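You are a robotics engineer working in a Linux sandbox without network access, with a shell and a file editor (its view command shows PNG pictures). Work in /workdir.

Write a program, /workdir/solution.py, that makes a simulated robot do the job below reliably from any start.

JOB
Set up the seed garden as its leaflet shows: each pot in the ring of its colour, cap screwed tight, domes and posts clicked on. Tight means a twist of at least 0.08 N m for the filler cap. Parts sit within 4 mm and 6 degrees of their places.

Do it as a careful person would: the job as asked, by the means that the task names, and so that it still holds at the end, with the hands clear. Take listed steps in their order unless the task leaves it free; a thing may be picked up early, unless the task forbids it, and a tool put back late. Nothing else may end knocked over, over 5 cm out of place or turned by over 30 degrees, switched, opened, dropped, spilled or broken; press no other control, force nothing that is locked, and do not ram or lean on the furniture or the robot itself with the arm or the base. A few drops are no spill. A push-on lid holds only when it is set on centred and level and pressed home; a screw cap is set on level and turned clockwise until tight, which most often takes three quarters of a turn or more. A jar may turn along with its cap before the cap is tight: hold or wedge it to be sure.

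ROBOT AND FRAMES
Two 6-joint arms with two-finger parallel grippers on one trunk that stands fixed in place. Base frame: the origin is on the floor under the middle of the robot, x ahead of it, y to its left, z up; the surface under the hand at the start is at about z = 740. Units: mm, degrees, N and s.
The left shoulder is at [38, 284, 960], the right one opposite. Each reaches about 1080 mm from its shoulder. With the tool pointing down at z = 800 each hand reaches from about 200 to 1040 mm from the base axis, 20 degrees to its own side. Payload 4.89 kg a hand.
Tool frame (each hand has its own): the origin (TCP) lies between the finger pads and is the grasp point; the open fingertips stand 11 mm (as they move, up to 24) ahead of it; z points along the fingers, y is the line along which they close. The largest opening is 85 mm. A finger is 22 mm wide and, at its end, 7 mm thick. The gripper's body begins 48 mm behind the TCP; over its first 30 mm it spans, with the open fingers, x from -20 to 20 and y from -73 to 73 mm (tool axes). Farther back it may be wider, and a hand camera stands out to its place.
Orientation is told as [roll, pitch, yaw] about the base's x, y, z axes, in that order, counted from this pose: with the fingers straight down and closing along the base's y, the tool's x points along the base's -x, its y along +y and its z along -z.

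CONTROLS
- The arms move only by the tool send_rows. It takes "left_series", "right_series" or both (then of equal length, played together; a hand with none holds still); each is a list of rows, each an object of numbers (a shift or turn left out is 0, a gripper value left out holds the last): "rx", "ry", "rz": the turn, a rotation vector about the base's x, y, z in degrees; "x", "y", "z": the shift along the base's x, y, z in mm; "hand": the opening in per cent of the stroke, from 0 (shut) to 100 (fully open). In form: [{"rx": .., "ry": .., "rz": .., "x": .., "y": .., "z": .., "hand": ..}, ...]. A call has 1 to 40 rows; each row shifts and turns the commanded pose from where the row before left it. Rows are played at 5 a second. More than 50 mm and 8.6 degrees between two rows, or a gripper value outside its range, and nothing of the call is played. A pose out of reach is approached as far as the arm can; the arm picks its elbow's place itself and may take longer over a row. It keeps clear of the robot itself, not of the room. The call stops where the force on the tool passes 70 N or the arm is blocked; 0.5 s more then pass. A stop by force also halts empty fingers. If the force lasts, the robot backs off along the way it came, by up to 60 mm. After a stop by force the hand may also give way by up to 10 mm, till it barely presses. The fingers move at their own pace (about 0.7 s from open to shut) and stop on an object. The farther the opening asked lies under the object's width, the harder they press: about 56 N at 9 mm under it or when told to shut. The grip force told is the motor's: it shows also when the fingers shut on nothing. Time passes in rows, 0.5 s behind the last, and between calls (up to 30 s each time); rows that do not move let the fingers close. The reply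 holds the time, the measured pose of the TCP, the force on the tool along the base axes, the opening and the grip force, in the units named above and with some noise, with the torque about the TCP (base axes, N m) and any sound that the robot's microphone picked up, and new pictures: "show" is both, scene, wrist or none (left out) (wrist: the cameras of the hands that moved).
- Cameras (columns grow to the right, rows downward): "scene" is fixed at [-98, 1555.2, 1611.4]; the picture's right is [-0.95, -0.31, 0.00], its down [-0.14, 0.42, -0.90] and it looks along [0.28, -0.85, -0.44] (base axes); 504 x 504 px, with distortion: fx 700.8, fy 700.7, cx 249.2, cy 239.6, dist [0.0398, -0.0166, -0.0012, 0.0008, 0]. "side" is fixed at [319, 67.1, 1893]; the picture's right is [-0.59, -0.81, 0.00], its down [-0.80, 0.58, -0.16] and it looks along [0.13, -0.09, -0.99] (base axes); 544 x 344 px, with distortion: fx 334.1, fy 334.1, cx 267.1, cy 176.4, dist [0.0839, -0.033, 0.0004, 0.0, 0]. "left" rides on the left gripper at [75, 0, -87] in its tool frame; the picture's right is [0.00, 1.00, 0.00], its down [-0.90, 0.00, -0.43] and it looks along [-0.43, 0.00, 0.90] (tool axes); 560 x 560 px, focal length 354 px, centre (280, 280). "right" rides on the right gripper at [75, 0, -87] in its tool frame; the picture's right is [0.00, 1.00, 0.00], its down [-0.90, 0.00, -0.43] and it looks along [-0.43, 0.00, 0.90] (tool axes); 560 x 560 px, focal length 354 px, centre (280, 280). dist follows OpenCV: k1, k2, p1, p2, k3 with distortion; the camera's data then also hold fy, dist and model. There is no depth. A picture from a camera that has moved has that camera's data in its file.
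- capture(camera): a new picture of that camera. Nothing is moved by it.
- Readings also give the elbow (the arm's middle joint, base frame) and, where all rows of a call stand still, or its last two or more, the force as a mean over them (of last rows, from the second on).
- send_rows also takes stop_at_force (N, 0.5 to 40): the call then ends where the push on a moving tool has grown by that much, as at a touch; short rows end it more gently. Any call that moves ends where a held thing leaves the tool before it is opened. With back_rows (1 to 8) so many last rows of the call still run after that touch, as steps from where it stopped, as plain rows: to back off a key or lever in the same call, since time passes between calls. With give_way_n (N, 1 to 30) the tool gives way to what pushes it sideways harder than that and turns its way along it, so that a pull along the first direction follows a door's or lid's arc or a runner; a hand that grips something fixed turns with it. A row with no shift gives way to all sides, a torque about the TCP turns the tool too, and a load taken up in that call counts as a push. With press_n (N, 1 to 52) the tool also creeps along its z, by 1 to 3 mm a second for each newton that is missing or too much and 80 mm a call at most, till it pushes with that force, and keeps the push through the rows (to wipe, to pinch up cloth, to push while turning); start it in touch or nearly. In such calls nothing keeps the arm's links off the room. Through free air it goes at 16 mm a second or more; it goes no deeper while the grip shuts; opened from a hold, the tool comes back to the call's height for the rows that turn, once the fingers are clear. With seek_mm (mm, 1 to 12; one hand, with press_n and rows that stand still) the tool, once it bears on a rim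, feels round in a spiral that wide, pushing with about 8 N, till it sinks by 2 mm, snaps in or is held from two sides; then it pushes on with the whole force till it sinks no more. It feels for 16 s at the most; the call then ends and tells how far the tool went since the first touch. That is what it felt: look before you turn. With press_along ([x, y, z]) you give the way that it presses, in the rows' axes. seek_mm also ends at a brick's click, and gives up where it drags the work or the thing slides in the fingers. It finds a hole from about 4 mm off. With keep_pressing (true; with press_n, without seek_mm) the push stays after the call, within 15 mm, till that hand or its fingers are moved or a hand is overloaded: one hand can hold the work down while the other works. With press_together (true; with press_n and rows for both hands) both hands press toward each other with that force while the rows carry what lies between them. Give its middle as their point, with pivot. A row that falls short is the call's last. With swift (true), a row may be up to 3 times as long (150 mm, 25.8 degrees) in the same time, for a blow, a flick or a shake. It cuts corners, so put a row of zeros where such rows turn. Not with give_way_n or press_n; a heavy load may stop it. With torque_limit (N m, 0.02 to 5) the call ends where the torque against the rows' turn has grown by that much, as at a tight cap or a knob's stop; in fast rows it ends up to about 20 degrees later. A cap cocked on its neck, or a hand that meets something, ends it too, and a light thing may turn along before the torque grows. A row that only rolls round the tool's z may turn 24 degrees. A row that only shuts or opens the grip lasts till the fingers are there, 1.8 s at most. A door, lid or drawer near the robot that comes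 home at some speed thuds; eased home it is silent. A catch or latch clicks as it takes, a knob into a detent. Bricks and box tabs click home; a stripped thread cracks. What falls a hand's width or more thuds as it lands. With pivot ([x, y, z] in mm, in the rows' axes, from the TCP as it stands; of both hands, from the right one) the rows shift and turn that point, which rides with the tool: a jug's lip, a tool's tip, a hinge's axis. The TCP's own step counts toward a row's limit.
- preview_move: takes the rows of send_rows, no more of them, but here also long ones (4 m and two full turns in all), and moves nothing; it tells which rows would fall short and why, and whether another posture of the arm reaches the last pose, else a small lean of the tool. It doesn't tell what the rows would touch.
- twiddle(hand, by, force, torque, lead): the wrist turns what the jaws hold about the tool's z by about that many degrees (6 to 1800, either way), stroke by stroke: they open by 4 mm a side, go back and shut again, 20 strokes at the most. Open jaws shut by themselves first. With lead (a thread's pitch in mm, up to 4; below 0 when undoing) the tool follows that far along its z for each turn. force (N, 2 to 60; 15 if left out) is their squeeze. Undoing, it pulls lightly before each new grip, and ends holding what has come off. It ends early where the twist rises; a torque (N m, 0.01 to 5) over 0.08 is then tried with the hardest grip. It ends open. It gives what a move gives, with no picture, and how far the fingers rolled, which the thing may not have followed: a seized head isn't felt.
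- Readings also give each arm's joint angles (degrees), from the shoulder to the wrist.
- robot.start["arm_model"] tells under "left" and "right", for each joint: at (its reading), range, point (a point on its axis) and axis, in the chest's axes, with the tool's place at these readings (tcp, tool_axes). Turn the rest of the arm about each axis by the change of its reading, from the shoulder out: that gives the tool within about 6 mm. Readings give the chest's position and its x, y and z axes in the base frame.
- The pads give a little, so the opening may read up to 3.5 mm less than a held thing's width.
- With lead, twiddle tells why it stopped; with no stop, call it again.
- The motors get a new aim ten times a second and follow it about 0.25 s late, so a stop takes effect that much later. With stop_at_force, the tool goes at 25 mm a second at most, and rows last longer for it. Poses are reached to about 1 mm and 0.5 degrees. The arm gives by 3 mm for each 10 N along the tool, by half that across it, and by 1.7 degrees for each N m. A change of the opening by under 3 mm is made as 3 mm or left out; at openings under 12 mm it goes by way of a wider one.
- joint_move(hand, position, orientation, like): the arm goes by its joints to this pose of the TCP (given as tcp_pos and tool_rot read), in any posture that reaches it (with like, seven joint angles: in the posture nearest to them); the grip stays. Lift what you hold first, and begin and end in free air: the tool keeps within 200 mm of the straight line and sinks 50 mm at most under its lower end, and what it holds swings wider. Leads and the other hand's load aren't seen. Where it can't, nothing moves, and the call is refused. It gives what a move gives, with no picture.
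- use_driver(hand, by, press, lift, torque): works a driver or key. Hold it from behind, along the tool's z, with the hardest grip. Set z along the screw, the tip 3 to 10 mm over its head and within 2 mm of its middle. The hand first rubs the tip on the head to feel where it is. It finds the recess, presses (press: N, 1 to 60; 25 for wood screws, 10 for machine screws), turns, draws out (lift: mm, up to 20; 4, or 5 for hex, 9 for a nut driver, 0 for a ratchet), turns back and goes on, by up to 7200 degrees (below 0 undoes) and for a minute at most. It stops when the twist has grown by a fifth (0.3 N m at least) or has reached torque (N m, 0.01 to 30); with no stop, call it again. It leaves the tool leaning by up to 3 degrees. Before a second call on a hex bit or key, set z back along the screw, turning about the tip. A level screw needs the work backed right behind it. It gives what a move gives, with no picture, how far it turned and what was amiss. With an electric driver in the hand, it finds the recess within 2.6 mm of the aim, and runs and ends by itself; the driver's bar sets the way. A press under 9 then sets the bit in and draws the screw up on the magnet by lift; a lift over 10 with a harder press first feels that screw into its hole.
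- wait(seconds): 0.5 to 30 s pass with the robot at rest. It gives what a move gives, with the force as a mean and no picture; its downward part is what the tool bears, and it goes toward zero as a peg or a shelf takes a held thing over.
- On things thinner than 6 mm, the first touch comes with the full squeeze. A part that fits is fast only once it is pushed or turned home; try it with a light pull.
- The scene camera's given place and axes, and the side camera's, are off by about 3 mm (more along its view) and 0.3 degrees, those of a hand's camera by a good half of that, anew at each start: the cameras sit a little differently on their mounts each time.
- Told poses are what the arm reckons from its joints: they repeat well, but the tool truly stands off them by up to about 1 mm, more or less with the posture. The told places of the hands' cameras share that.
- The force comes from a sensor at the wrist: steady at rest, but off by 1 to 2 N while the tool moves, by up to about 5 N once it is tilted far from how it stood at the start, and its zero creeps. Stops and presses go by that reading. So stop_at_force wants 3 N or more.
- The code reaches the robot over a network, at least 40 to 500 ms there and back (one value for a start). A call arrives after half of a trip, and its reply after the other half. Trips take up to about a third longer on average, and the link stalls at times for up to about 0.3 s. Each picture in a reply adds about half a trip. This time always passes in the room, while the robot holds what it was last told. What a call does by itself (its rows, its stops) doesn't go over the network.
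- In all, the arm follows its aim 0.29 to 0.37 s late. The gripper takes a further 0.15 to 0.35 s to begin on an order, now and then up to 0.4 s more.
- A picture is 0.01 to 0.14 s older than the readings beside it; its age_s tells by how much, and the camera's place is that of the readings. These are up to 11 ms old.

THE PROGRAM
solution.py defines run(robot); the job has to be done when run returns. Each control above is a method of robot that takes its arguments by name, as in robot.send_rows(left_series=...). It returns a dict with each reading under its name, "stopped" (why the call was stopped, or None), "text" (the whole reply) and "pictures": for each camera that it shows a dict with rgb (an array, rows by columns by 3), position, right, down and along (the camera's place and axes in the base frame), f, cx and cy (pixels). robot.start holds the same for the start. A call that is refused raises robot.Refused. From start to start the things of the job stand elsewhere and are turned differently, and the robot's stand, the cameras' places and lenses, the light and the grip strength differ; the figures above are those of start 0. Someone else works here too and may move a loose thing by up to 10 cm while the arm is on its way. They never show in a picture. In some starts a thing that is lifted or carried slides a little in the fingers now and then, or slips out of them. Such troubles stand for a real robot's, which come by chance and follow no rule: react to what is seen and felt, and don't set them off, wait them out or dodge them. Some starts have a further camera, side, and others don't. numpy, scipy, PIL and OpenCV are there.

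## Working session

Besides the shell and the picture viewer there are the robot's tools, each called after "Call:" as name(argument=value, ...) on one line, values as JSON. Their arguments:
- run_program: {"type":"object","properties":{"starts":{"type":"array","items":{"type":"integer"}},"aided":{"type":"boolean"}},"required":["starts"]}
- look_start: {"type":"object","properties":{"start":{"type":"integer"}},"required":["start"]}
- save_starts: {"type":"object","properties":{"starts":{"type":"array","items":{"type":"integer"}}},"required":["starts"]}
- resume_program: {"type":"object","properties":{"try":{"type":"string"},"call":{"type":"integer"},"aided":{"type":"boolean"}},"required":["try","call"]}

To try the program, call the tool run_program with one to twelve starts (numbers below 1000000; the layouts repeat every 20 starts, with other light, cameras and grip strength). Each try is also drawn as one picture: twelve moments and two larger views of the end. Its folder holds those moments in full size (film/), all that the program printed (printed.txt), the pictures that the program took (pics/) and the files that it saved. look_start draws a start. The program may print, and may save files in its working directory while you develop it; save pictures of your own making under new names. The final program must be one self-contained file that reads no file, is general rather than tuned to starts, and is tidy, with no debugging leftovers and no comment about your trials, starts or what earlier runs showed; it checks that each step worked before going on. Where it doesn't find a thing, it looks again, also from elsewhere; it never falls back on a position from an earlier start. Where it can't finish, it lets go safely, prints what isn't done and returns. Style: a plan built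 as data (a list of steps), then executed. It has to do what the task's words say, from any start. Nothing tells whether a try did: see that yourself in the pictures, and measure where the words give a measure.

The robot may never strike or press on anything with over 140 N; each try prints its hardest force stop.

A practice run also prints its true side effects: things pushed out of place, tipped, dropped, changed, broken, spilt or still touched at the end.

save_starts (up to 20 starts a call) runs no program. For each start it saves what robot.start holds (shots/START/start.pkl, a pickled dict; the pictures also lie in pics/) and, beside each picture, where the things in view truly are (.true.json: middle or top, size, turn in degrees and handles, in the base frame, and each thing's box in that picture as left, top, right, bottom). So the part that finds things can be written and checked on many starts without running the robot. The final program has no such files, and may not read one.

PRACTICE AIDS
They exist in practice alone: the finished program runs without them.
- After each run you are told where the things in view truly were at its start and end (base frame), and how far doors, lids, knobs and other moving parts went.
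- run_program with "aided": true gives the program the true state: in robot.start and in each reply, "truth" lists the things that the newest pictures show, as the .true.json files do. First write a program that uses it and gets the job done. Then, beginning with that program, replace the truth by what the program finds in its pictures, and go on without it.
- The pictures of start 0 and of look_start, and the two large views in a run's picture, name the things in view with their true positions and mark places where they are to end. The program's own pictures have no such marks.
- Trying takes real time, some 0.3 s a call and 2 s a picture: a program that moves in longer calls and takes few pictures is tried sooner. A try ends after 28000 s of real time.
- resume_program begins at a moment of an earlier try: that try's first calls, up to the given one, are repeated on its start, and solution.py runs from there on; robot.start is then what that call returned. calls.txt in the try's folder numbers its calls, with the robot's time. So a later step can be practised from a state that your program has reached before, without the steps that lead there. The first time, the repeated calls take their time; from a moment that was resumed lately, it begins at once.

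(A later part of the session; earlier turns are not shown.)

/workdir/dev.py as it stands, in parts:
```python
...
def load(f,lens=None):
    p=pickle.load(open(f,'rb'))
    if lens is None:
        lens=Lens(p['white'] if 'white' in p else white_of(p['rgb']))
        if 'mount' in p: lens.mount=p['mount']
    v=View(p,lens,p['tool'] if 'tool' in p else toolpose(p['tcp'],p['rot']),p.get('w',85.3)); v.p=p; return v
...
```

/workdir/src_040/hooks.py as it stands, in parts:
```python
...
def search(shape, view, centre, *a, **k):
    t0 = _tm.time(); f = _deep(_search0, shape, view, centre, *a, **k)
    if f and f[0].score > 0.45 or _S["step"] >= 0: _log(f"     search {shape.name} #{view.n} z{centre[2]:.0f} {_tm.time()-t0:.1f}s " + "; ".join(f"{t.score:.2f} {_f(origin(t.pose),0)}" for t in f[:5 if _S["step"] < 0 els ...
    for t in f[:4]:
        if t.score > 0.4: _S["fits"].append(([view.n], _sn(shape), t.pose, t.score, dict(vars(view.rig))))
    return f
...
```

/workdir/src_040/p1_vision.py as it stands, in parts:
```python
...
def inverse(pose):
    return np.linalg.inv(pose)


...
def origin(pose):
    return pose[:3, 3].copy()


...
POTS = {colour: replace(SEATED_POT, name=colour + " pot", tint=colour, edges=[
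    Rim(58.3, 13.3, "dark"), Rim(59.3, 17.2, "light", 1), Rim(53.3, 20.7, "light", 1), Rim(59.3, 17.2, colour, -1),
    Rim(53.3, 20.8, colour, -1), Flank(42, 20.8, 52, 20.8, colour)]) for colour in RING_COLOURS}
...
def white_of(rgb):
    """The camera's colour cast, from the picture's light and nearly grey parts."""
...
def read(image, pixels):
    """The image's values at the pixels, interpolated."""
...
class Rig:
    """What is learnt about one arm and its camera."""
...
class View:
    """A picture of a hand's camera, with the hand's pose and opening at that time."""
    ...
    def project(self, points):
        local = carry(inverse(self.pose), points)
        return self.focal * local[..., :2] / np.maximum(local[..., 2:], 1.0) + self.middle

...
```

```bash
cd /workdir && cat runs/040_start612/printed.txt | head -20; ls runs/040_start612 | head -20; tail -75 runs/040_start612/calls.txt | cut -c1-220
```

```text
Taking it up again: the dome 4 slipped out of the fingers
Taking it up again: the right arm fell short of its goal
Taking it up again: the right arm fell short of its goal
Taking it up again: the right arm fell short of its goal
Taking it up again: the right arm fell short of its goal
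Taking it up again: the right arm fell short of its goal
Taking it up again: the right arm fell short of its goal
Taking it up again: the right arm fell short of its goal
Taking it up again: the right arm fell short of its goal
Taking it up again: the right arm fell short of its goal
Taking it up again: the right arm fell short of its goal
Taking it up again: the right arm fell short of its goal
Taking it up again: the right arm was stopped in row 29 (right hand): the arm was blocked (forearm on something outside); the commanded pose is now the measured one
Taking it up again: the right arm was stopped in row 3 (right hand): the arm was blocked (forearm on something outside); the commanded pose is now the measured one
Taking it up again: the right arm was stopped in row 3 (right hand): the arm was blocked (forearm on something outside); the commanded pose is now the measured one
Taking it up again: the right arm was stopped in row 3 (right hand): the arm was blocked (forearm on something outside); the commanded pose is now the measured one
Taking it up again: the right arm was stopped in row 2 (right hand): the arm was blocked (forearm on something outside); the commanded pose is now the measured one
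Taking it up again: the right arm was stopped in row 2 (right hand): the arm was blocked (forearm on something outside); the commanded pose is now the measured one
Taking it up again: the right arm was stopped in row 2 (right hand): the arm was blocked (forearm on something outside); the commanded pose is now the measured one
Taking it up again: the right arm was stopped in row 2 (right hand): the arm was blocked (forearm on something outside); the commanded pose is now the measured one
calls.txt
film
film.png
pics
printed.txt
solution.py
532 1000.2 s send_rows
533 1000.5 s preview_move
534 1000.9 s preview_move
535 1002.6 s send_rows
536 1003.8 s send_rows
537 1005.1 s send_rows
538 1005.4 s preview_move
539 1005.7 s preview_move
540 1007.5 s send_rows
541 1008.7 s send_rows
542 1009.8 s send_rows
543 1010.1 s preview_move
544 1010.4 s preview_move
545 1012.1 s send_rows
546 1013.3 s send_rows
547 1014.4 s send_rows
548 1014.7 s preview_move
549 1015.1 s preview_move
550 1016.8 s send_rows
551 1018.0 s send_rows
552 1019.1 s send_rows
553 1019.4 s preview_move
554 1019.8 s preview_move
555 1021.5 s send_rows
556 1022.6 s send_rows
557 1023.7 s send_rows
558 1024.1 s preview_move
559 1024.4 s preview_move
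560 1026.1 s send_rows
561 1027.3 s send_rows
562 1028.4 s send_rows
563 1028.7 s preview_move
564 1029.0 s preview_move
565 1030.2 s send_rows
566 1031.3 s send_rows
567 1032.5 s send_rows
568 1032.8 s preview_move
569 1033.1 s preview_move
570 1034.9 s send_rows
571 1036.0 s send_rows
572 1037.1 s send_rows
573 1037.4 s preview_move
574 1037.8 s preview_move
575 1038.9 s send_rows
576 1040.0 s send_rows
577 1041.1 s send_rows
578 1041.5 s preview_move
579 1041.8 s preview_move
580 1043.5 s send_rows
581 1044.7 s send_rows
582 1045.8 s send_rows
583 1047.3 s send_rows
584 1054.8 s send_rows
585 1056.3 s send_rows
586 1058.7 s send_rows
587 1060.3 s send_rows
588 1062.3 s send_rows
589 1063.9 s send_rows
590 1065.2 s send_rows
591 1066.7 s send_rows
592 1067.8 s send_rows
593 1069.4 s send_rows
594 1070.5 s send_rows
595 1072.9 s send_rows
596 1074.0 s send_rows
597 1075.6 s send_rows
598 1076.7 s send_rows
599 1078.2 s send_rows
600 1079.4 s send_rows
601 1081.0 s send_rows
602 1082.1 s send_rows
603 1083.6 s send_rows
604 1084.8 s send_rows
605 1086.3 s send_rows
606 1087.5 s send_rows
```

View /workdir/runs/040_start612/film.png

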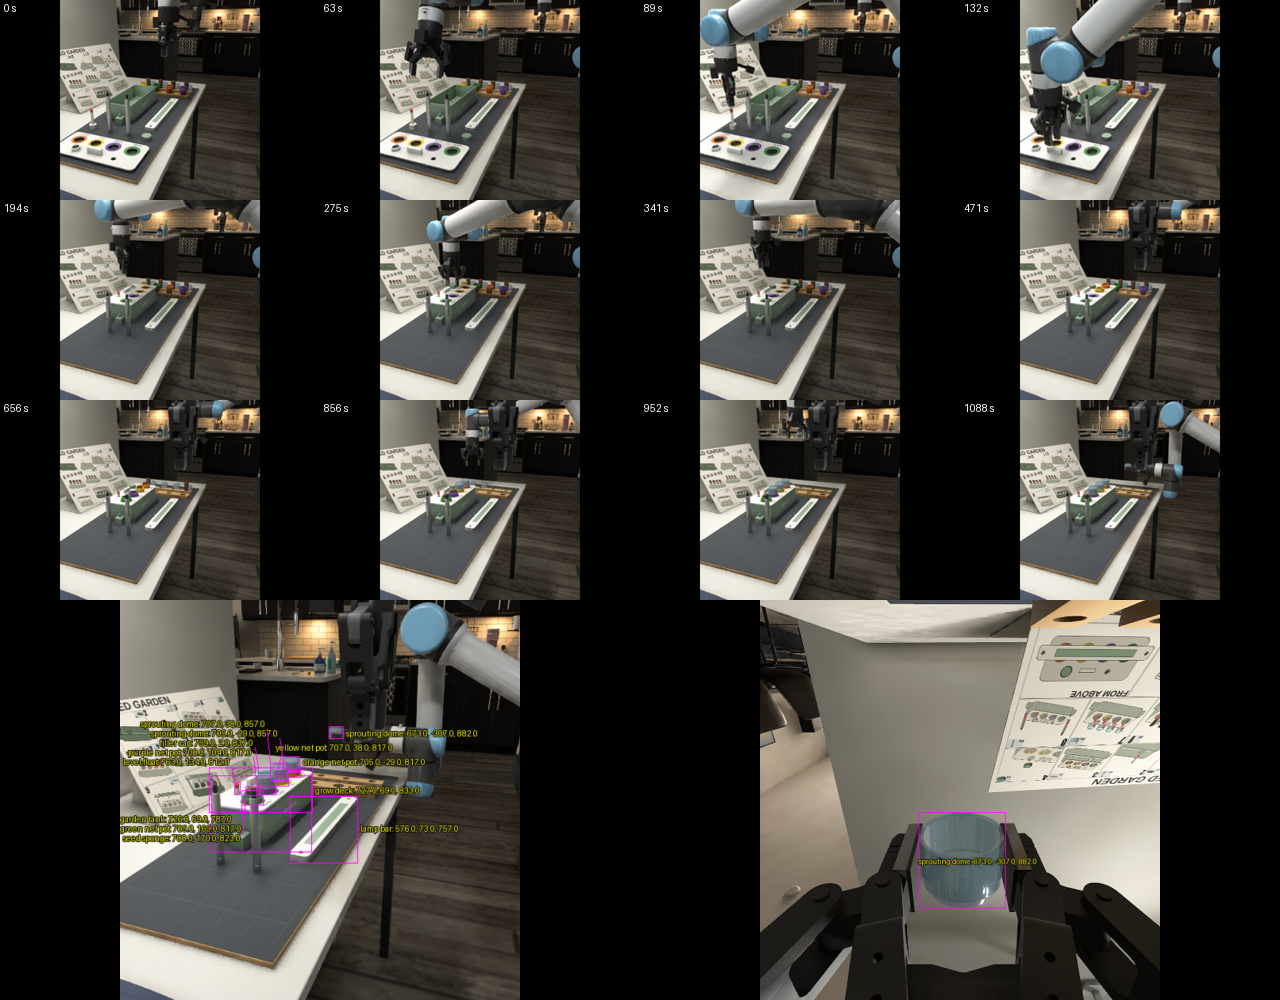

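```bash
cd /workdir && sed -n 470,533p runs/040_start612/calls.txt | tr '\n' ';'; ls runs/040_start612/pics | tail -40; cat src/hooks.py; cat lg.sh
```

```text
470 868.7 s preview_move;471 874.0 s send_rows;472 874.3 s capture;473 875.5 s preview_move;474 877.3 s send_rows;475 879.0 s send_rows;476 879.4 s capture;477 880.0 s preview_move;478 881.5 s send_rows;479 884.8 s send_rows;480 886.8 s send_rows;481 888.7 s send_rows;482 889.0 s preview_move;483 892.2 s send_rows;484 896.0 s send_rows;485 898.4 s send_rows;486 900.9 s send_rows;487 902.4 s send_rows;488 902.8 s preview_move;489 906.9 s send_rows;490 907.2 s capture;491 909.0 s send_rows;492 913.1 s send_rows;493 913.4 s capture;494 917.0 s send_rows;495 919.6 s send_rows;496 920.0 s preview_move;497 920.3 s preview_move;498 923.4 s send_rows;499 923.8 s preview_move;500 928.1 s send_rows;501 928.5 s capture;502 928.9 s preview_move;503 932.6 s send_rows;504 933.0 s capture;505 933.4 s preview_move;506 939.6 s send_rows;507 939.9 s capture;508 951.7 s preview_move;509 955.5 s send_rows;510 955.8 s capture;511 956.2 s preview_move;512 960.0 s send_rows;513 960.3 s capture;514 960.8 s preview_move;515 966.9 s send_rows;516 967.2 s capture;517 973.6 s preview_move;518 977.7 s send_rows;519 978.0 s capture;520 979.8 s send_rows;521 983.7 s send_rows;522 984.0 s capture;523 987.9 s send_rows;524 989.8 s send_rows;525 990.1 s preview_move;526 990.5 s preview_move;527 990.8 s preview_move;528 991.1 s preview_move;529 991.4 s preview_move;530 997.9 s send_rows;531 999.1 s send_rows;532 1000.2 s send_rows;533 1000.5 s preview_move;464_right.json
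464_right.png
467_right.json
467_right.png
482_right.json
482_right.png
486_right.json
486_right.png
492_right.json
492_right.png
496_right.json
496_right.png
512_right.json
512_right.png
515_right.json
515_right.png
521_right.json
521_right.png
525_right.json
525_right.png
540_right.json
540_right.png
543_right.json
543_right.png
551_right.json
551_right.png
554_right.json
554_right.png
557_right.json
557_right.png
561_right.json
561_right.png
564_right.json
564_right.png
567_right.json
567_right.png
570_right.json
570_right.png
573_right.json
573_right.png


# ============================================================ DEV HOOKS (not in the final program)
import pickle as _pk, time as _tm, base64 as _b64, traceback as _tb, re as _re
_LOG = open("log.txt", "w"); _S = {"n": 0, "views": [], "fits": [], "depth": 0, "t0": _tm.time(), "truth": {}, "step": -1}
def _log(*a): print(*a, file=_LOG, flush=True)
def _f(v, d=1): return "[" + " ".join(f"{x:.{d}f}" for x in v) + "]"
def lean(T): return float(np.degrees(np.arccos(np.clip(T[2, 2], -1, 1))))
def _p(T): return f"{_f(origin(T))} h{heading(T):.1f} l{lean(T):.1f}"
_KNOWN = _re.compile(r"^(time_s|left_|right_|chest|picture|left joints allow|right joints allow)")
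class _Robot:
    def __init__(s, r): s.r = r; s.start = r.start; s.Refused = r.Refused
    def __getattr__(s, name):
        fn = getattr(s.r, name)
        def call(**k):
            try: r = fn(**k)
            except Exception as e: _log("   !!", name, repr(e)[:300]); raise
            _S["n"] += 1
            if r.get("truth"): _S["last_truth"] = r["truth"]
            if name == "capture": return r
            if name == "preview_move":
                if "short" in r["text"]: _log("     preview", r["text"][:110])
                return r
            side = k.get("hand") or ("left" if "left_series" in k else "right" if "right_series" in k else _S.get("side", "left")); _S["side"] = side
            rows = k.get(side + "_series", []); opts = {a: b for a, b in k.items() if "series" not in a and a != "hand"}
            if side + "_tcp_pos" not in r: _log(f"  #{_S['n']} {name} {r['text'][:300]}"); return r
            extra = " | ".join(l for l in r["text"].split("\n") if l.strip() and not _KNOWN.match(l))
            extra = extra.replace("; the commanded pose now lies on the row's line, as far along as the tool got", "").replace("the force on the tool changed by as much as was asked", "TOUCH")
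            hand = [round(x["hand"] * .853, 1) for x in rows if "hand" in x][:1]
            _log(f"  #{_S['n']} t{r['time_s']:.0f} {side[0]} {name if name != 'send_rows' else len(rows)} {opts or ''}{hand or ''} -> {_f(r[side+'_tcp_pos'])} {_f(r[side+'_tool_rot'])} "
                 f"F{_f(r.get(side+'_mean force', r[side+'_force']))} T{_f(r[side+'_wrist_torque'],3)} w{r[side+'_grip_width']} g{r[side+'_grasp_force']} {extra}")
            return r
        return call
_SH = {**{k: v for k, v in list(globals().items()) if isinstance(v, Shape)}, **{f"{k}[{c}]": s for k, v in list(globals().items()) if isinstance(v, dict) for c, s in v.items() if isinstance(s, Shape)}}
_SH.update({"L:" + k: v.toppled for k, v in list(_SH.items()) if v.round and all(isinstance(c, Cone) for c in v.solids)})
def _sn(shape):
    if shape.edges and isinstance(shape.edges[0], Contour): return next(k for k, v in _SH.items() if k.startswith("L:") and v.name == shape.name)
    return next(k for k, v in _SH.items() if v.edges is shape.edges)
_look0 = Arm.look
def _look(self):
    v = _look0(self); v.n = _S["n"]; v.side = self.side
    _S["views"].append(dict(n=v.n, side=self.side, tool=v.reading, w=v.opening, rig=dict(vars(v.rig)), f=v.focal, mid=v.middle,
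        parts=[(_sn(p.shape), p.pose.copy(), getattr(p, "name", "")) for p in _S["bench"].others()], load=self.load and self.load.name, truth=_S.get("last_truth"), step=_S["step"]))
    _log(f"  #{v.n} look {self.side}")
    return v
Arm.look = _look
_fit0, _search0, _me0, _ml0 = fit, search, Bench.measure, Bench.measure_load
def _rec(tag, t, pose, views, frame=None, more=""):
    ns = [v.n for v in views]; d = origin(t.pose) - origin(pose)
    if frame is not None: d = d @ frame[:3, :3]
    _log(f"     {tag} {ns} {t.score:.2f} {_p(t.pose)} d{_f(d)} {more}"); _S["fits"].append((ns, _sn(t.shape), t.pose, t.score, dict(vars(views[0].rig))))
def _deep(fn, *a, **k):
    _S["depth"] += 1
    try: return fn(*a, **k)
    finally: _S["depth"] -= 1
def fit(shape, pose, views, slack, others=(), *a, **k):
    t = _fit0(shape, pose, views, slack, others, *a, **k)
    if not _S["depth"]: _rec("fit " + shape.name, t, pose, views)
    return t
_fr0 = fit_rig
def fit_rig(shape, pose, views, others):
    m0 = views[0].rig.mount; t = _fr0(shape, pose, views, others); m = inverse(m0) @ views[0].rig.mount
    _rec("rig", t, pose, views, more="mount " + _f(origin(m),2) + _f(turn_between(np.eye(4), m),2) + " skew " + _f(turn_between(np.eye(4), views[0].rig.skew),2) + _tr(_S["bench"].parts["deck"], pose=t.pose))
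    return t
def _me(self, part, views, pose, *a, **k):
    import sys
    t = _deep(_me0, self, part, views, pose, *a, **k); who = sys._getframe(1).f_code.co_name
    if who != "check_neighbours" or t.score < part.kind.sure: _rec(f"{who} {part.name}", t, pose, views, more=_tr(part, pose=t.pose))
    return t
def _tr(part, frame=None, pose=None):
    """truth minus estimate"""
    T = _S.get("last_truth"); pose = part.pose if pose is None else pose
    if not T: return ""
    key = {"float": "float", "deck": "deck", "tank": "tank", "cap": "cap", "lamp": "bar"}.get(part.name.split()[0], part.name if "pot" in part.name else part.name.split()[0]).replace(" pot", " net pot")
    C = [t for t in T if key in t["name"]]
    if not C: return ""
    h = {"deck": 29, "float": 80, "sponge": 66}.get(key, part.shape.height); c = carry(pose, [0, 0, h / 2]); t = min(C, key=lambda t: length(np.array(t["centre"]) - c)); d = np.array(t["centre"]) - c
    return f" TRUE{_f(d, 0)} tilt{t['tilt']}"
def _ml(self, arm, view):
    part, before = arm.load, arm.load.pose
    try: _deep(_ml0, self, arm, view)
    finally:
        t = Thing(part.shape, part.pose, rate(part.shape, part.pose, [view])); G = arm.in_hand @ DOWN
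        _rec("load " + part.name, t, before, [view], arm.tool, f"in hand {_f(origin(G))} {_f(turn_between(np.eye(4), G))}" + _tr(part, arm.tool))
Bench.measure, Bench.measure_load = _me, _ml
def search(shape, view, centre, *a, **k):
    t0 = _tm.time(); f = _deep(_search0, shape, view, centre, *a, **k)
    if f and f[0].score > 0.45 or _S["step"] >= 0: _log(f"     search {shape.name} #{view.n} z{centre[2]:.0f} {_tm.time()-t0:.1f}s " + "; ".join(f"{t.score:.2f} {_f(origin(t.pose),0)}" for t in f[:5 if _S["step"] < 0 else 2]))
    for t in f[:4]:
        if t.score > 0.4: _S["fits"].append(([view.n], _sn(shape), t.pose, t.score, dict(vars(view.rig))))
    return f
_lo0 = locate
def locate(shape, views, centre, half, heights, others):
    t0 = _tm.time(); F = _deep(_lo0, shape, views, centre, half, heights, others); G = []; ns = [v.n for v in views]
    for f in F:
        if all(length(origin(f.pose) - origin(g.pose)) > 10 for g in G): G.append(f)
    P = next(p for p in _S["bench"].parts.values() if p.kind.shape is shape)
    _log(f"     locate {shape.name} {ns} {_tm.time()-t0:.0f}s " + "; ".join(f"{t.score:.2f} {_f(carry(t.pose, [0, 0, shape.height / 2]), 0)} l{lean(t.pose):.0f} az{np.degrees(np.arctan2(t.pose[1, 2], t.pose[0, 2])):.0f}" + _tr(P, pose=t.pose) * (t is G[0]) for t in G[:3]))
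    for t in G[:1]: _S["fits"].append((ns, _sn(t.shape), t.pose, t.score, dict(vars(views[0].rig))))
    return F
_ch0 = Bench.choose_hold
def _ch(self, arm, part):
    h, o = _ch0(self, arm, part); T = part.pose @ h
    if tilt_of(h @ DOWN) > 3 or tilt_of(part.pose) > 3: _log(f"     hold lean {tilt_of(h @ DOWN):.0f} {part.missed[-1:]} hand tilt {tilt_of(T @ DOWN):.0f} yaw {yaw_of(T):.0f} room {self.room(T, o, part):.0f}")
    return h, o
Bench.choose_hold = _ch
_M0 = Mishap.__init__
def _mi(self, *a): _M0(self, *a); _log("  MISHAP", *a)
Mishap.__init__ = _mi
def _dump(b):
    return dict(parts=[{**vars(p), "shape": _sn(p.shape), "kind": None} for p in b.parts.values()], racks=[r.pose for r in b.racks], level=b.level, working=b.working and b.working.side,
        arms={s: dict(aim=a.aim, rig=dict(vars(a.rig)), calibrated=a.calibrated) for s, a in b.arms.items()}, n=_S["n"])
_co0, _B0, _sv0, _run0 = carry_out, Bench.__init__, Bench.survey, run
def _Bi(self, robot):
    if _RESUME:
        robot.start = dict(robot.start); robot.start["pictures"] = {s: {"position": [0, 0, 0], "right": [1, 0, 0], "down": [0, 1, 0], "along": [0, 0, 1]} for s in ("left", "right")}
    _B0(self, robot); _S["bench"] = self
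Bench.__init__ = _Bi
def _sv(self, *a):
    if not _RESUME or _S.get("resumed"): return _sv0(self, *a)
    st = _pk.loads(_b64.b64decode(_RESUME)); _S["n"] = st["n"]; _S["first"] = _FIRST if _FIRST is not None else st["step"]; _S["resumed"] = True
    for d in st["parts"]:
        p = Part(d["name"], KIT.get(d["name"]) or Kind(LUG, 0.4), d["pose"]); vars(p).update({**d, "kind": p.kind, "shape": _SH[d["shape"]]}); self.parts[p.name] = p
    self.racks = [Thing(RACK, p) for p in st["racks"]]
    self.level = st["level"]; self.working = self.arms.get(st["working"])
    for s, d in st["arms"].items():
        a = self.arms[s]; a.aim, a.calibrated, a.rig = d["aim"], d["calibrated"], Rig(**d["rig"])
        if _AT: a.aim = a.tool; _S["n"] = _AT
Bench.survey = _sv
class _Stop(BaseException): pass
def carry_out(bench, step):
    i = next(i for i, s in enumerate(PLAN) if s is step)
    if i < _S["step"]: _log("== again", step.part); return _co0(bench, step)
    if i < _S.get("first", 0): return
    if i != _S["step"]:
        bench.robot.wait(seconds=0.5) if _SNAP else None
        _S["step"] = i; _pk.dump(dict(_dump(bench), step=i), open(f"state{i}.pkl", "wb"))
    if i > _LAST: raise _Stop
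    _log(f"== step {i} {step.part} -> {step.onto[0]}  (call {_S['n']}, real {_tm.time()-_S['t0']:.0f}s)")
    return _co0(bench, step)
def run(robot):
    try: _run0(_Robot(robot))
    except _Stop: pass
    except Exception: _log(_tb.format_exc()); print(_tb.format_exc()[-150:])
    finally:
        _log(f"== end real {_tm.time()-_S['t0']:.0f}s"); _pk.dump({k: _S[k] for k in ("views", "fits")}, open("views.pkl", "wb"))
#!/bin/bash
# lg.sh run [from-step [to-step]] : condensed log (no plain moves)
d=$(python3 -c "import glob,sys;r='$1'.split('_');print(glob.glob('runs/%03d_start%s'%(int(r[0]),r[1] if len(r)>1 else '*'))[0])")
awk -v a=${2:--1} -v b=${3:-99} 'BEGIN{s=-1} /^== step/{s=$3} s>=a&&s<=b' $d/log.txt | grep -v ' look \| wait ' | grep -Ev '^  #[0-9]+ t[0-9]+ . [0-9]+  -> .* g[-0-9.]+ $' | sed "s/'stop_at_force'/saf/; s/stopped in row/row/; s/ (\(left\|right\) hand)//; s/the \(left\|right\) tool went since the first touch/went/" | cut -c1-${W:-260}
```

```bash
cd /workdir && python3 - <<'E'
from PIL import Image
import json
d='runs/040_start612/pics/'
ns=[540,543,551,554,557,561,564,567,570,573]
W=Image.new('RGB',(5*380,2*380))
for i,n in enumerate(ns):
    W.paste(Image.open(f'{d}{n}_right.png').resize((380,380)),((i%5)*380,(i//5)*380))
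    j=json.load(open(f'{d}{n}_right.json')); print(n,{k:j[k] for k in ('position','along') if k in j} or list(j))
W.save('t.png')
E
```

```text
540 {'position': [656.8, -238.4, 984.0], 'along': [0.2147, -0.3682, -0.9046]}
543 {'position': [656.1, -239.1, 908.4], 'along': [0.216, -0.3755, -0.9013]}
551 {'position': [662.7, -255.0, 1158.6], 'along': [0.3499, 0.0003, -0.9368]}
554 {'position': [696.8, -421.1, 1122.7], 'along': [0.0048, 0.6479, -0.7617]}
557 {'position': [699.6, -92.0, 1122.9], 'along': [0.0026, -0.6507, -0.7594]}
561 {'position': [721.3, -205.7, 1063.5], 'along': [0.3532, 0.004, -0.9356]}
564 {'position': [745.8, -328.8, 1037.9], 'along': [0.006, 0.6479, -0.7618]}
567 {'position': [748.7, -81.4, 1037.5], 'along': [0.0007, -0.651, -0.7591]}
570 {'position': [759.9, -242.8, 1020.7], 'along': [-0.0976, 0.4925, -0.8648]}
573 {'position': [760.7, -243.8, 953.2], 'along': [-0.1074, 0.4972, -0.861]}
```

View /workdir/t.png

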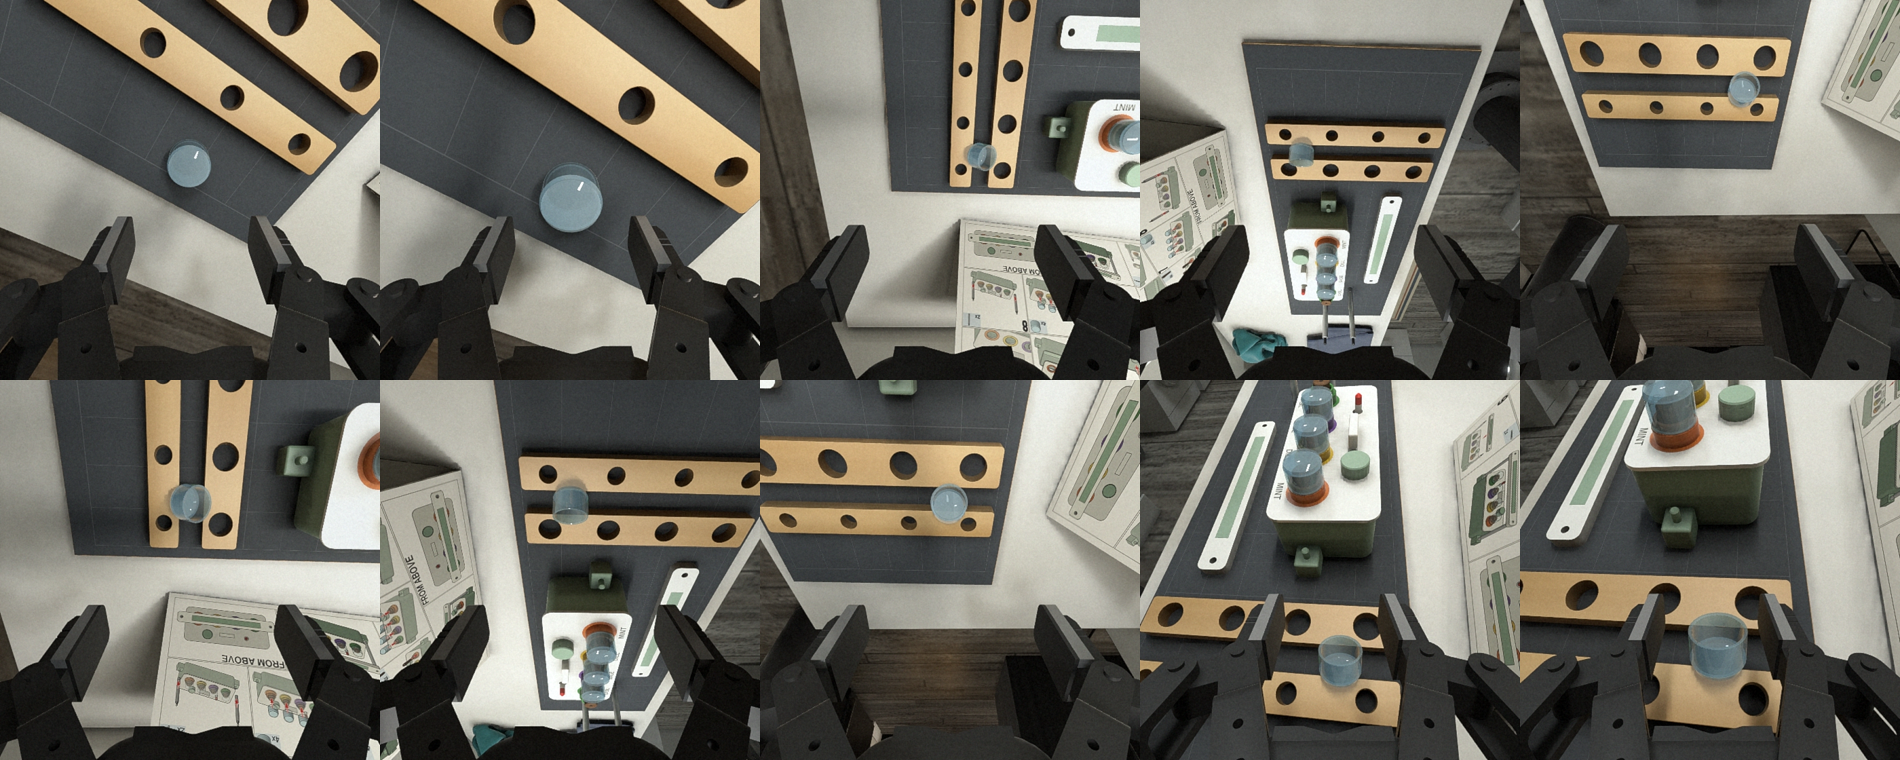

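```bash
cd /workdir && cp solution.py final_040.py && cat > solution.py <<'E'
def run(robot):
    print(robot.start["text"])
    r = robot.wait(seconds=0.5)
    print(r["text"])
E
cat runs/040_start623/calls.txt | head -60 | tr '\n' ';'; ls runs/040_start623/pics | head -40
```

```text
1 2.7 s send_rows;2 2.8 s preview_move;3 5.5 s send_rows;4 5.5 s capture;5 22.7 s preview_move;6 25.3 s send_rows;7 25.4 s capture;8 35.0 s preview_move;9 37.4 s send_rows;10 37.5 s capture;11 44.5 s send_rows;12 44.6 s preview_move;13 47.5 s send_rows;14 47.5 s capture;15 52.5 s send_rows;16 52.5 s preview_move;17 54.0 s send_rows;18 54.2 s capture;19 55.4 s preview_move;20 57.4 s send_rows;21 57.5 s capture;22 58.2 s preview_move;23 60.1 s send_rows;24 60.1 s capture;25 60.9 s preview_move;26 63.3 s send_rows;27 63.4 s capture;28 64.7 s preview_move;29 66.8 s send_rows;30 66.9 s capture;31 70.5 s send_rows;32 70.5 s preview_move;33 74.0 s send_rows;34 74.1 s capture;35 75.3 s preview_move;36 77.4 s send_rows;37 77.5 s capture;38 77.6 s preview_move;39 79.5 s send_rows;40 79.6 s capture;41 80.3 s preview_move;42 82.2 s send_rows;43 82.2 s capture;44 84.9 s send_rows;45 85.0 s preview_move;46 88.2 s send_rows;47 88.3 s capture;48 103.5 s preview_move;49 106.2 s send_rows;50 106.2 s capture;51 114.5 s preview_move;52 116.7 s send_rows;53 116.8 s capture;54 123.9 s send_rows;55 124.0 s preview_move;56 126.8 s send_rows;57 126.9 s capture;58 131.7 s send_rows;59 131.8 s preview_move;60 133.3 s send_rows;000_left.json
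000_left.png
000_right.json
000_right.png
000_scene.json
000_scene.png
000_side.json
000_side.png
005_left.json
005_left.png
009_left.json
009_left.png
013_left.json
013_left.png
018_right.json
018_right.png
023_left.json
023_left.png
026_left.json
026_left.png
030_left.json
030_left.png
034_left.json
034_left.png
037_left.json
037_left.png
042_right.json
042_right.png
046_right.json
046_right.png
049_right.json
049_right.png
052_right.json
052_right.png
057_left.json
057_left.png
061_left.json
061_left.png
065_left.json
065_left.png
```

Call:
resume_program(try="runs/040_start612", call=530)

```text
start 612: the program ran to its end; ended at 999 s after 1 calls; force stops 0; side effects: sowing dome2 is still touched; picture: runs/041_start612/film.png
truly, at the start (base frame, mm): garden tank middle [726.0, 69.0, 787.0], turned -92.0 degrees; level float middle [788.0, 295.0, 790.0], turned -92.0 degrees; grow deck middle [676.0, 415.0, 765.0], turned -2.0 degrees; green net pot middle [697.0, -165.0, 780.0], turned -92.0 degrees; seed sponge middle [543.0, -231.0, 783.0], turned -92.0 degrees; purple net pot middle [545.0, -161.0, 780.0], turned -92.0 degrees; seed sponge middle [619.0, -233.0, 783.0], turned -92.0 degrees; yellow net pot middle [773.0, -168.0, 780.0], turned -92.0 degrees; seed sponge middle [695.0, -235.0, 783.0], turned -92.0 degrees; orange net pot middle [621.0, -163.0, 780.0], turned -92.0 degrees; seed sponge middle [771.0, -238.0, 783.0], turned -92.0 degrees; lamp bar middle [576.0, 73.0, 757.0], turned -92.0 degrees; filler cap middle [568.0, 302.0, 758.0], turned -92.0 degrees; sprouting dome middle [541.0, -301.0, 765.0], turned -92.0 degrees; sprouting dome middle [617.0, -303.0, 765.0], turned -92.0 degrees; sprouting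 dome middle [693.0, -305.0, 765.0], turned -92.0 degrees
truly, at the end (base frame, mm): garden tank middle [726.0, 69.0, 787.0], turned -92.0 degrees; level float middle [763.0, 134.0, 812.0], turned -138.0 degrees; grow deck middle [727.0, 69.0, 833.0], turned -91.0 degrees; green net pot middle [709.0, 169.0, 817.0], turned -48.0 degrees; seed sponge middle [708.0, 104.0, 823.0], turned -92.0 degrees; purple net pot middle [708.0, 104.0, 817.0], turned -3.0 degrees; seed sponge middle [706.0, 39.0, 823.0], turned -94.0 degrees; yellow net pot middle [707.0, 38.0, 817.0], turned 42.0 degrees; seed sponge middle [704.0, -28.0, 823.0], turned -94.0 degrees; orange net pot middle [705.0, -29.0, 817.0], turned -93.0 degrees; seed sponge middle [708.0, 170.0, 823.0], turned -94.0 degrees; lamp bar middle [576.0, 73.0, 757.0], turned -92.0 degrees; filler cap middle [759.0, 2.0, 837.0], turned 141.0 degrees; sprouting dome middle [705.0, -29.0, 857.0], turned -123.0 degrees; sprouting dome middle [707.0, 38.0, 857.0], turned -153.0 degrees; sprouting dome middle [569.0, 301.0, 945.0], turned 121.0 degrees
time_s: 997.9
left_tcp_pos: [400.1, 519.6, 1080.7]
left_tool_rot: [0.0, -0.1, -0.1]
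left_force: [-0.7, 0.0, 0.4]
left_wrist_torque: [-0.01, -0.1, 0.01]
left_grip_width: 44.4
left_grasp_force: 0.1
left_joint angles: [-38.5, -22.5, 0.0, 116.9, 94.5, 90.0, -38.6]
left_elbow: [-63.0, 312.9, 1352.9]
right_tcp_pos: [565.2, 297.6, 958.2]
right_tool_rot: [4.8, 4.6, 33.8]
right_force: [0.4, -0.6, 0.0]
right_wrist_torque: [0.1, 0.05, -0.02]
right_grip_width: 40.5
right_grasp_force: 22.3
right_joint angles: [44.5, 70.3, 0.0, 4.7, 71.3, 84.4, 10.7]
right_elbow: [341.1, -134.2, 1103.0]
right hand out of reach, approached as far as the arm can: row 28 (row 28: joint 3 at its end (1 is at the shoulder); short by 27.0 mm and 6.0 degrees)
right joints allow a turn about the tool's z of: [160.0, -180.0]
chest position: [-0.1, 0.0, 960.0]
chest axes: [[1.0, 0.0001, 0.0], [-0.0001, 1.0, 0.0], [0.0, 0.0, 1.0]]
time_s: 999.2
left_tcp_pos: [400.2, 519.5, 1080.7]
left_tool_rot: [0.0, -0.1, -0.1]
left_force: [-0.8, 0.0, 0.6]
left_mean force: [-0.79, 0.11, 0.4]
left_wrist_torque: [-0.01, -0.12, 0.01]
left_grip_width: 44.4
left_grasp_force: 0.1
left_joint angles: [-38.5, -22.5, 0.0, 116.9, 94.5, 90.0, -38.6]
left_elbow: [-63.0, 312.9, 1352.9]
right_tcp_pos: [565.4, 297.7, 958.5]
right_tool_rot: [4.8, 4.5, 33.8]
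right_force: [0.3, -0.7, 0.1]
right_mean force: [0.34, -0.82, 0.07]
right_wrist_torque: [0.1, 0.06, -0.01]
right_grip_width: 40.5
right_grasp_force: 22.4
right_joint angles: [44.5, 70.2, 0.0, 4.9, 71.6, 84.4, 10.8]
right_elbow: [340.2, -135.0, 1104.0]
chest position: [0.0, 0.0, 960.0]
chest axes: [[1.0, 0.0, 0.0], [0.0, 1.0, 0.0], [0.0, 0.0, 1.0]]
```

View /workdir/runs/040_start623/film.png

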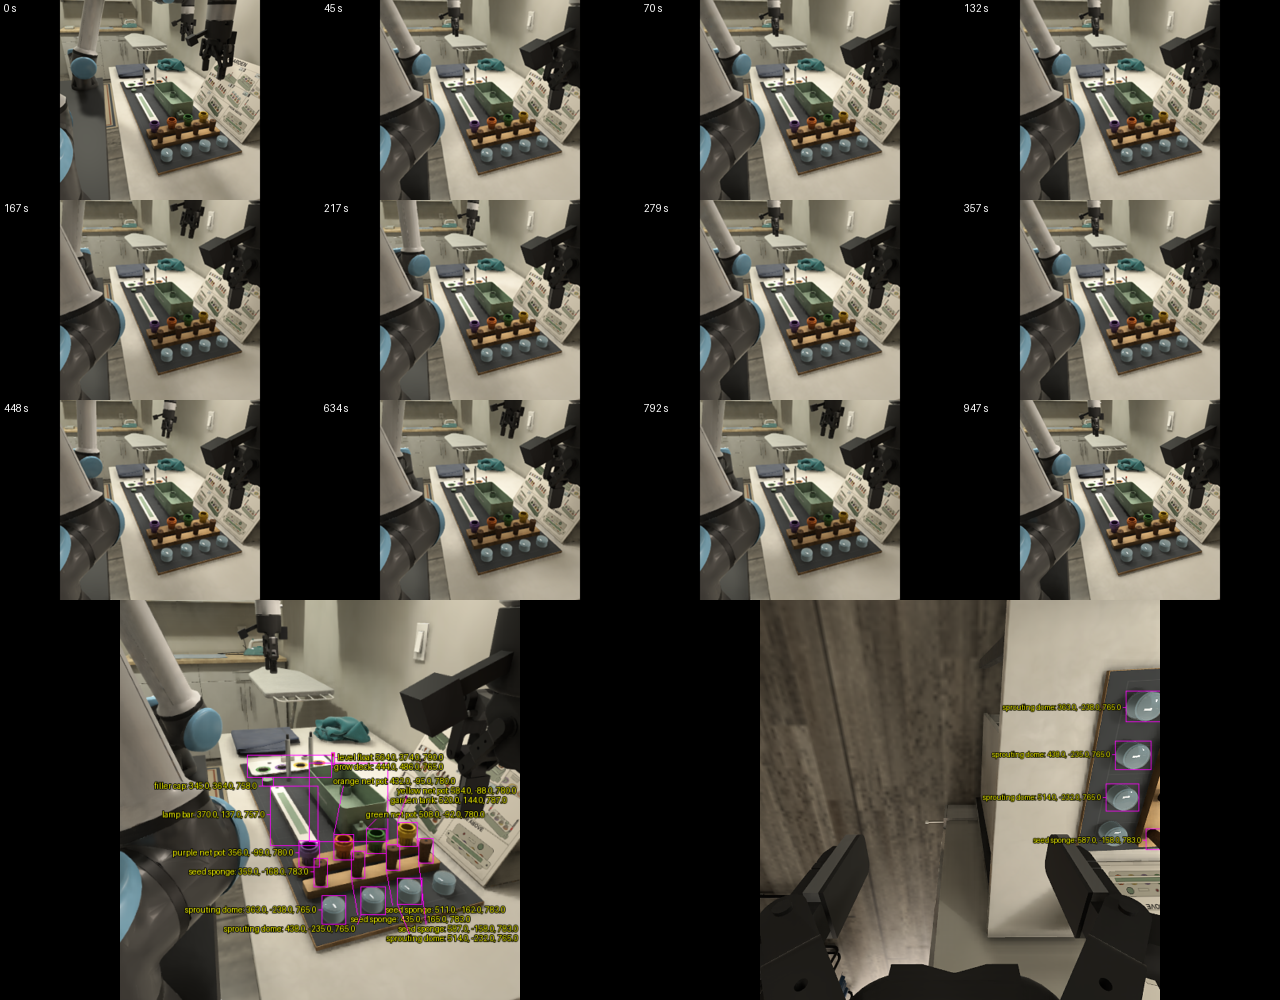

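```bash
cd /workdir && cp final_040.py solution.py && python3 - <<'E'
from PIL import Image
import json, numpy as np, solution as S
d='runs/040_start623/pics/'
ns=['000_right','018_right','042_right','046_right','049_right','052_right']
W=Image.new('RGB',(3*560,2*560))
for i,n in enumerate(ns):
    im=Image.open(f'{d}{n}.png').convert('RGB')
    W.paste(im,((i%3)*560,(i//3)*560))
    print(n,S.white_of(np.array(im)))
W.save('t.png')
E
cat runs/040_start623/pics/018_right.json; ls shots | tr '\n' ' '; cat ev.py | head -40; cat domes.py | head -40
```

```text
000_right [1.0975616  1.0125     0.87760626]
018_right [1.05714286 1.07535642 0.87040619]
042_right [1.06091371 1.06644518 0.87226891]
046_right [1.09580838 1.00853797 0.88323621]
049_right [1.09196623 1.01275629 0.87546468]
052_right [1.11011811 1.00911584 0.88002361]
{"position": [449.1, -155.6, 1167.6], "right": [-0.0009, 1.0, 0.0005], "down": [0.9536, 0.0007, 0.3009], "along": [0.3009, 0.0007, -0.9536], "f": 353.6, "cx": 280.0, "cy": 280.0, "age_s": 0.032}0 1 10 100 101 102 103 104 105 106 107 108 109 11 110 111 112 113 114 115 116 117 118 119 12 13 14 15 16 17 18 19 2 3 4 5 6 7 8 9 import sys,json
exec(open('/workdir/show.py').read().split("if __name__")[0])
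if len(sys.argv)>1: exec(open(sys.argv[1]).read())
names={'seed sponge':SPONGE,'sprouting dome':DOME}
R={}
def ev(v,T,z,tag):
    for nm,sh in names.items():
        tr=[np.array([*t['centre'][:2],z]) for t in T if t['name']==nm]
        vis=[c for c in tr if read(v.free,v.project(c+square(24,24)+[0,0,sh.height])).min()>.99]
        f=search(sh,v,np.mean([t['centre'] for t in T if t['name']=='seed sponge'],0)*[1,1,0]+[0,0,z],160,most=8)
        for c in vis: R.setdefault((tag,nm,'t'),[]).append(max([x.score for x in f if length(origin(x.pose)-c)<6],default=0))
        if nm=='sprouting dome': tr+=[2*tr[-1]-tr[-2]]+[a-(tr[1]-tr[0])*k for a in tr[:1] for k in (1,-1,-2,-3)] if len(tr)>1 else []
        if len(tr)>2: R.setdefault((tag,nm,'f'),[]).append(max([x.score for x in f if all(length(origin(x.pose)-c)>10 for c in tr)],default=0))
for s in list(range(100,120,1)):
    S=pickle.load(open(f'shots/{s}/start.pkl','rb')); T=json.load(open(f'shots/{s}/pics/000_right.true.json'))['things']
    if not any(t['name']=='seed sponge' for t in T): continue
    for g in (1,1.6):
        p=dict(S['pictures']['right']); w=white_of(p['rgb']); p['rgb']=np.clip(p['rgb']*float(g),0,255).astype(np.uint8)
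        ev(View(p,Rig(N,white=w),toolpose(S['right_tcp_pos'],S['right_tool_rot']),85.3),T,750,g)
V,F=views(runof('15_3'))
for n in (10,24,26,28):
    v=mk(V[n]); ev(v,V[n]['truth'],748,'s3')
for k in sorted(R,key=str): a=np.sort(R[k]); print(k,len(a),np.round(a[:4] if k[2]=='t' else a[::-1][:3],2),round(np.median(a),2))
import re,sys,glob
for d in sorted(sum([glob.glob(f'runs/{int(r):03d}_start*') for r in sys.argv[1:]],[])):
    L=open(d+'/log.txt').read().split('== step ')
    for blk in L:
        m=re.match(r'(\d+) (dome \d)',blk)
        if not m: continue
        out=[];ih=None;pz=None;pot='';ld=''
        for l in blk.split('\n'):
            g=re.search(r'follow \w+ pot \S+ (\S+) \[(\S+) (\S+) (\S+)\].*TRUE(\[.*?\]) tilt(\d+)',l)
            if g: pz=float(g[4])+53.5; pot=f'pot{g[1]}{g[5]}t{g[6]}'; pxy=(float(g[2]),float(g[3]))
            g=re.search(r'load dome.*in hand \[(\S+) (\S+) (\S+)\].*TRUE(\[.*?\])',l)
            if g: ih=float(g[3]); out=[]; ld=f'ih{ih}'
            g=re.search(r'#\d+ t\d+ \w \d+ (\{.*\}) -> \[(\S+) (\S+) (\S+)\].* w(\S+) g(\S+)(.*)',l)
            if g and ih:
                w=float(g[5]); z=float(g[4])-pz-(ih if w>20 else 31+24)
                k='T' if 'stop_at' in g[1] else 'G' if 'give' in g[1] else 'S' if 'seek' in g[1] else 'P'+re.search(r': (\d+)',g[1])[1]
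                out.append(f"{k if w>20 else k.lower()}{z:.1f}"+('*' if 'snap' in g[7] else '')+(f"({float(g[2])-pxy[0]:.1f},{float(g[3])-pxy[1]:.1f})" if k in 'GS' or len(out)==0 else ''))
            g=re.search(r'sits dome \d \[\d+, \d+\] (\S+).* d(\[.*?\]).*TRUE(\[.*?\]) tilt(\d+)',l)
            if g: out.append(f'sits{g[1]}{g[2]}')
        if ih: print(d[5:].replace('_start','_'),m[2][-1],pot,ld,' '.join(out))
```

View /workdir/t.png

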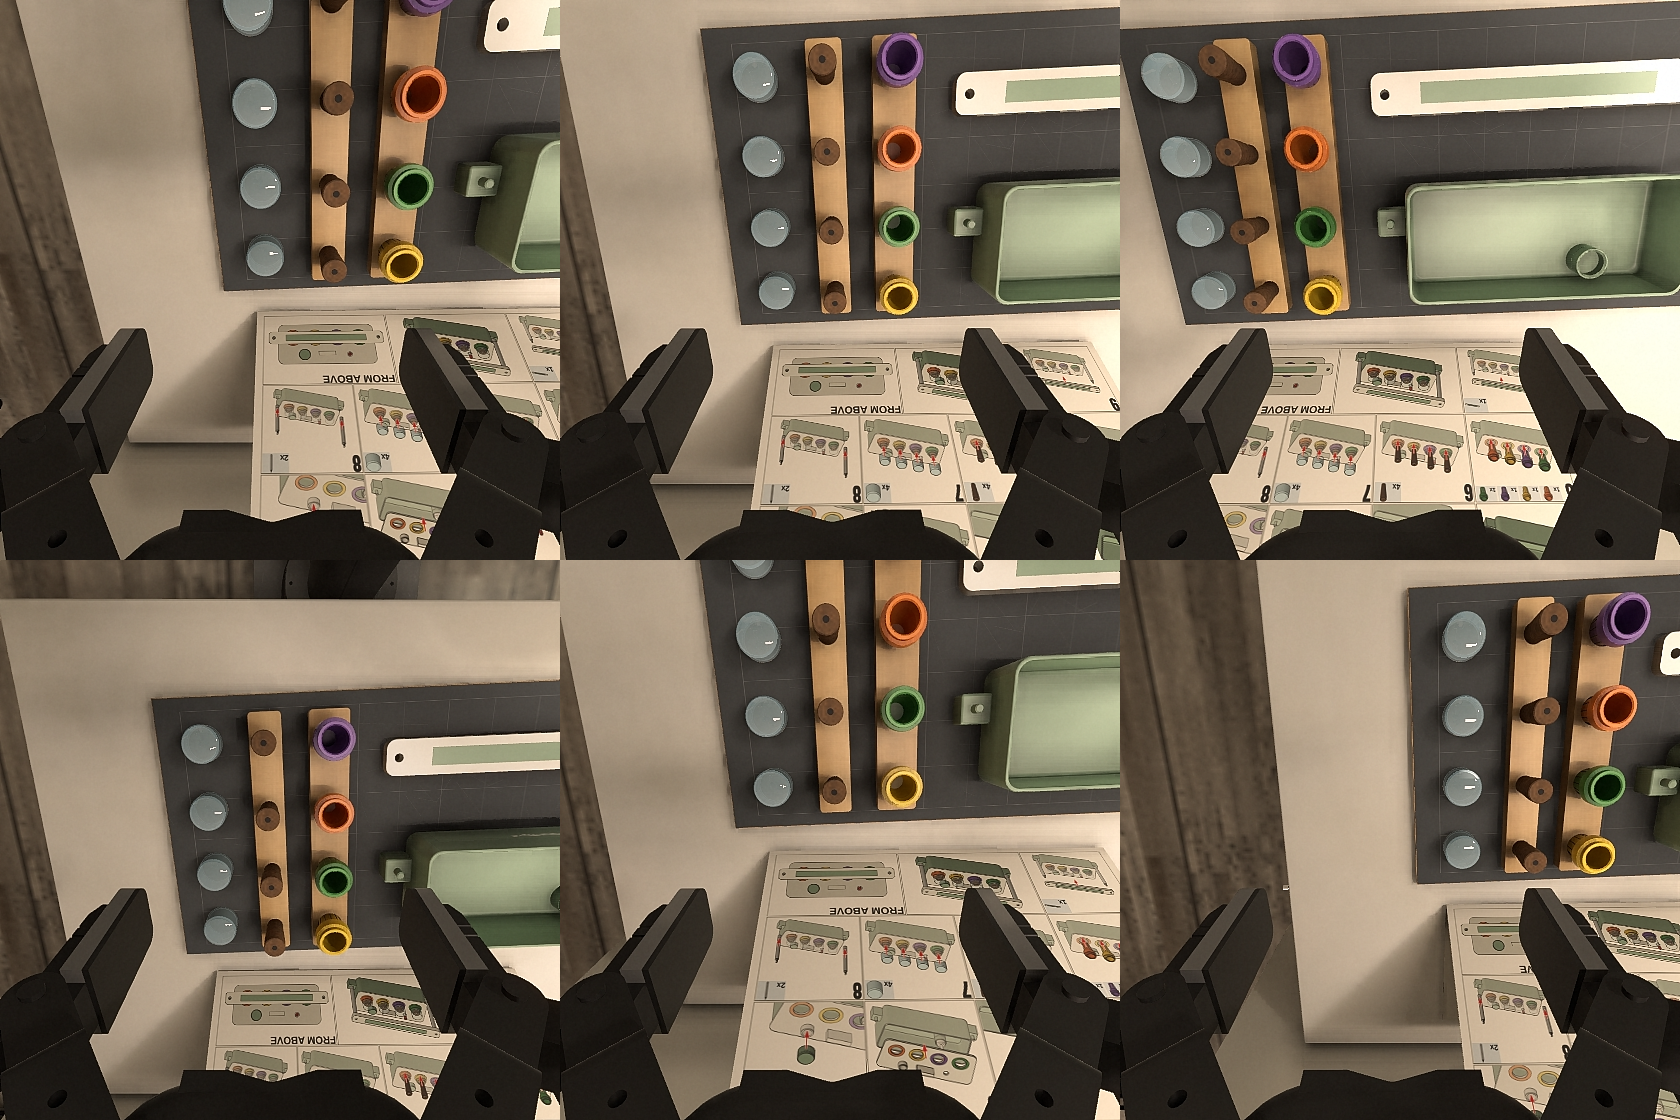

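```bash
cd /workdir && cat > wb.py <<'E'
import glob, json, pickle, numpy as np, cv2, sys
from PIL import Image
import importlib.util
sp=importlib.util.spec_from_file_location('S',sys.argv[1] if len(sys.argv)>1 and sys.argv[1].endswith('.py') else 'final_040.py'); S=importlib.util.module_from_spec(sp); sys.modules['S']=S; sp.loader.exec_module(S)
from scipy.spatial.transform import Rotation
MOUNT=np.eye(4); MOUNT[:3,:3]=Rotation.from_matrix(np.array([[0,1,0],[-.9,0,-.43],[-.43,0,.9]]).T).as_matrix(); MOUNT[:3,3]=75,0,-87
def load(p):
    j=json.load(open(p[:-4]+'.json')); j['rgb']=np.array(Image.open(p).convert('RGB')); return j
def campose(j):
    T=np.eye(4); T[:3,:3]=Rotation.from_matrix(np.array([j['right'],j['down'],j['along']]).T).as_matrix(); T[:3,3]=j['position']; return T
def view(j,white,opening=85.3):
    return S.View(j,S.Rig(MOUNT,white=np.array(white)),campose(j)@S.inverse(MOUNT),opening)
if __name__=='__main__':
    j=load('runs/040_start623/pics/018_right.png')
    for w in (S.white_of(j['rgb']),[1.096,1.012,.878]):
        v=view(j,w)
        px=v.project(np.array([[363,-238,778],[438,-235,778],[514,-232,778.]]))
        print(np.round(w,3),np.round(cv2.cvtColor(S.read(v.rgb,px)[None],cv2.COLOR_RGB2HSV)[0],2).tolist())
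        for sh in (S.DOME,S.POTS['yellow']): print(sh.name,[(round(f.score,2),np.round(S.origin(f.pose)[:2]).tolist()) for f in S.search(sh,v,np.array([465,-156,750.]),170,[])[:5]])
E
python3 wb.py
```

```text
[1.057 1.075 0.87 ] [[233.9199981689453, 0.1599999964237213, 0.6200000047683716], [231.11000061035156, 0.17000000178813934, 0.6200000047683716], [232.72999572753906, 0.1599999964237213, 0.6299999952316284]]
dome []
yellow pot [(0.0, [583.0, -91.0]), (0.0, [609.0, -108.0]), (0.0, [524.0, -67.0]), (0.0, [527.0, -133.0]), (0.0, [528.0, -30.0])]
[1.096 1.012 0.878] [[207.66000366210938, 0.1899999976158142, 0.6299999952316284], [205.8300018310547, 0.1899999976158142, 0.6200000047683716], [206.1300048828125, 0.18000000715255737, 0.6299999952316284]]
dome [(1.0, [362.0, -241.0]), (0.98, [438.0, -238.0]), (0.97, [514.0, -234.0]), (0.97, [590.0, -231.0]), (0.0, [350.0, -179.0])]
yellow pot [(0.85, [583.0, -91.0]), (0.0, [507.0, -94.0]), (0.0, [511.0, -165.0]), (0.0, [609.0, -107.0]), (0.0, [451.0, -71.0])]
```

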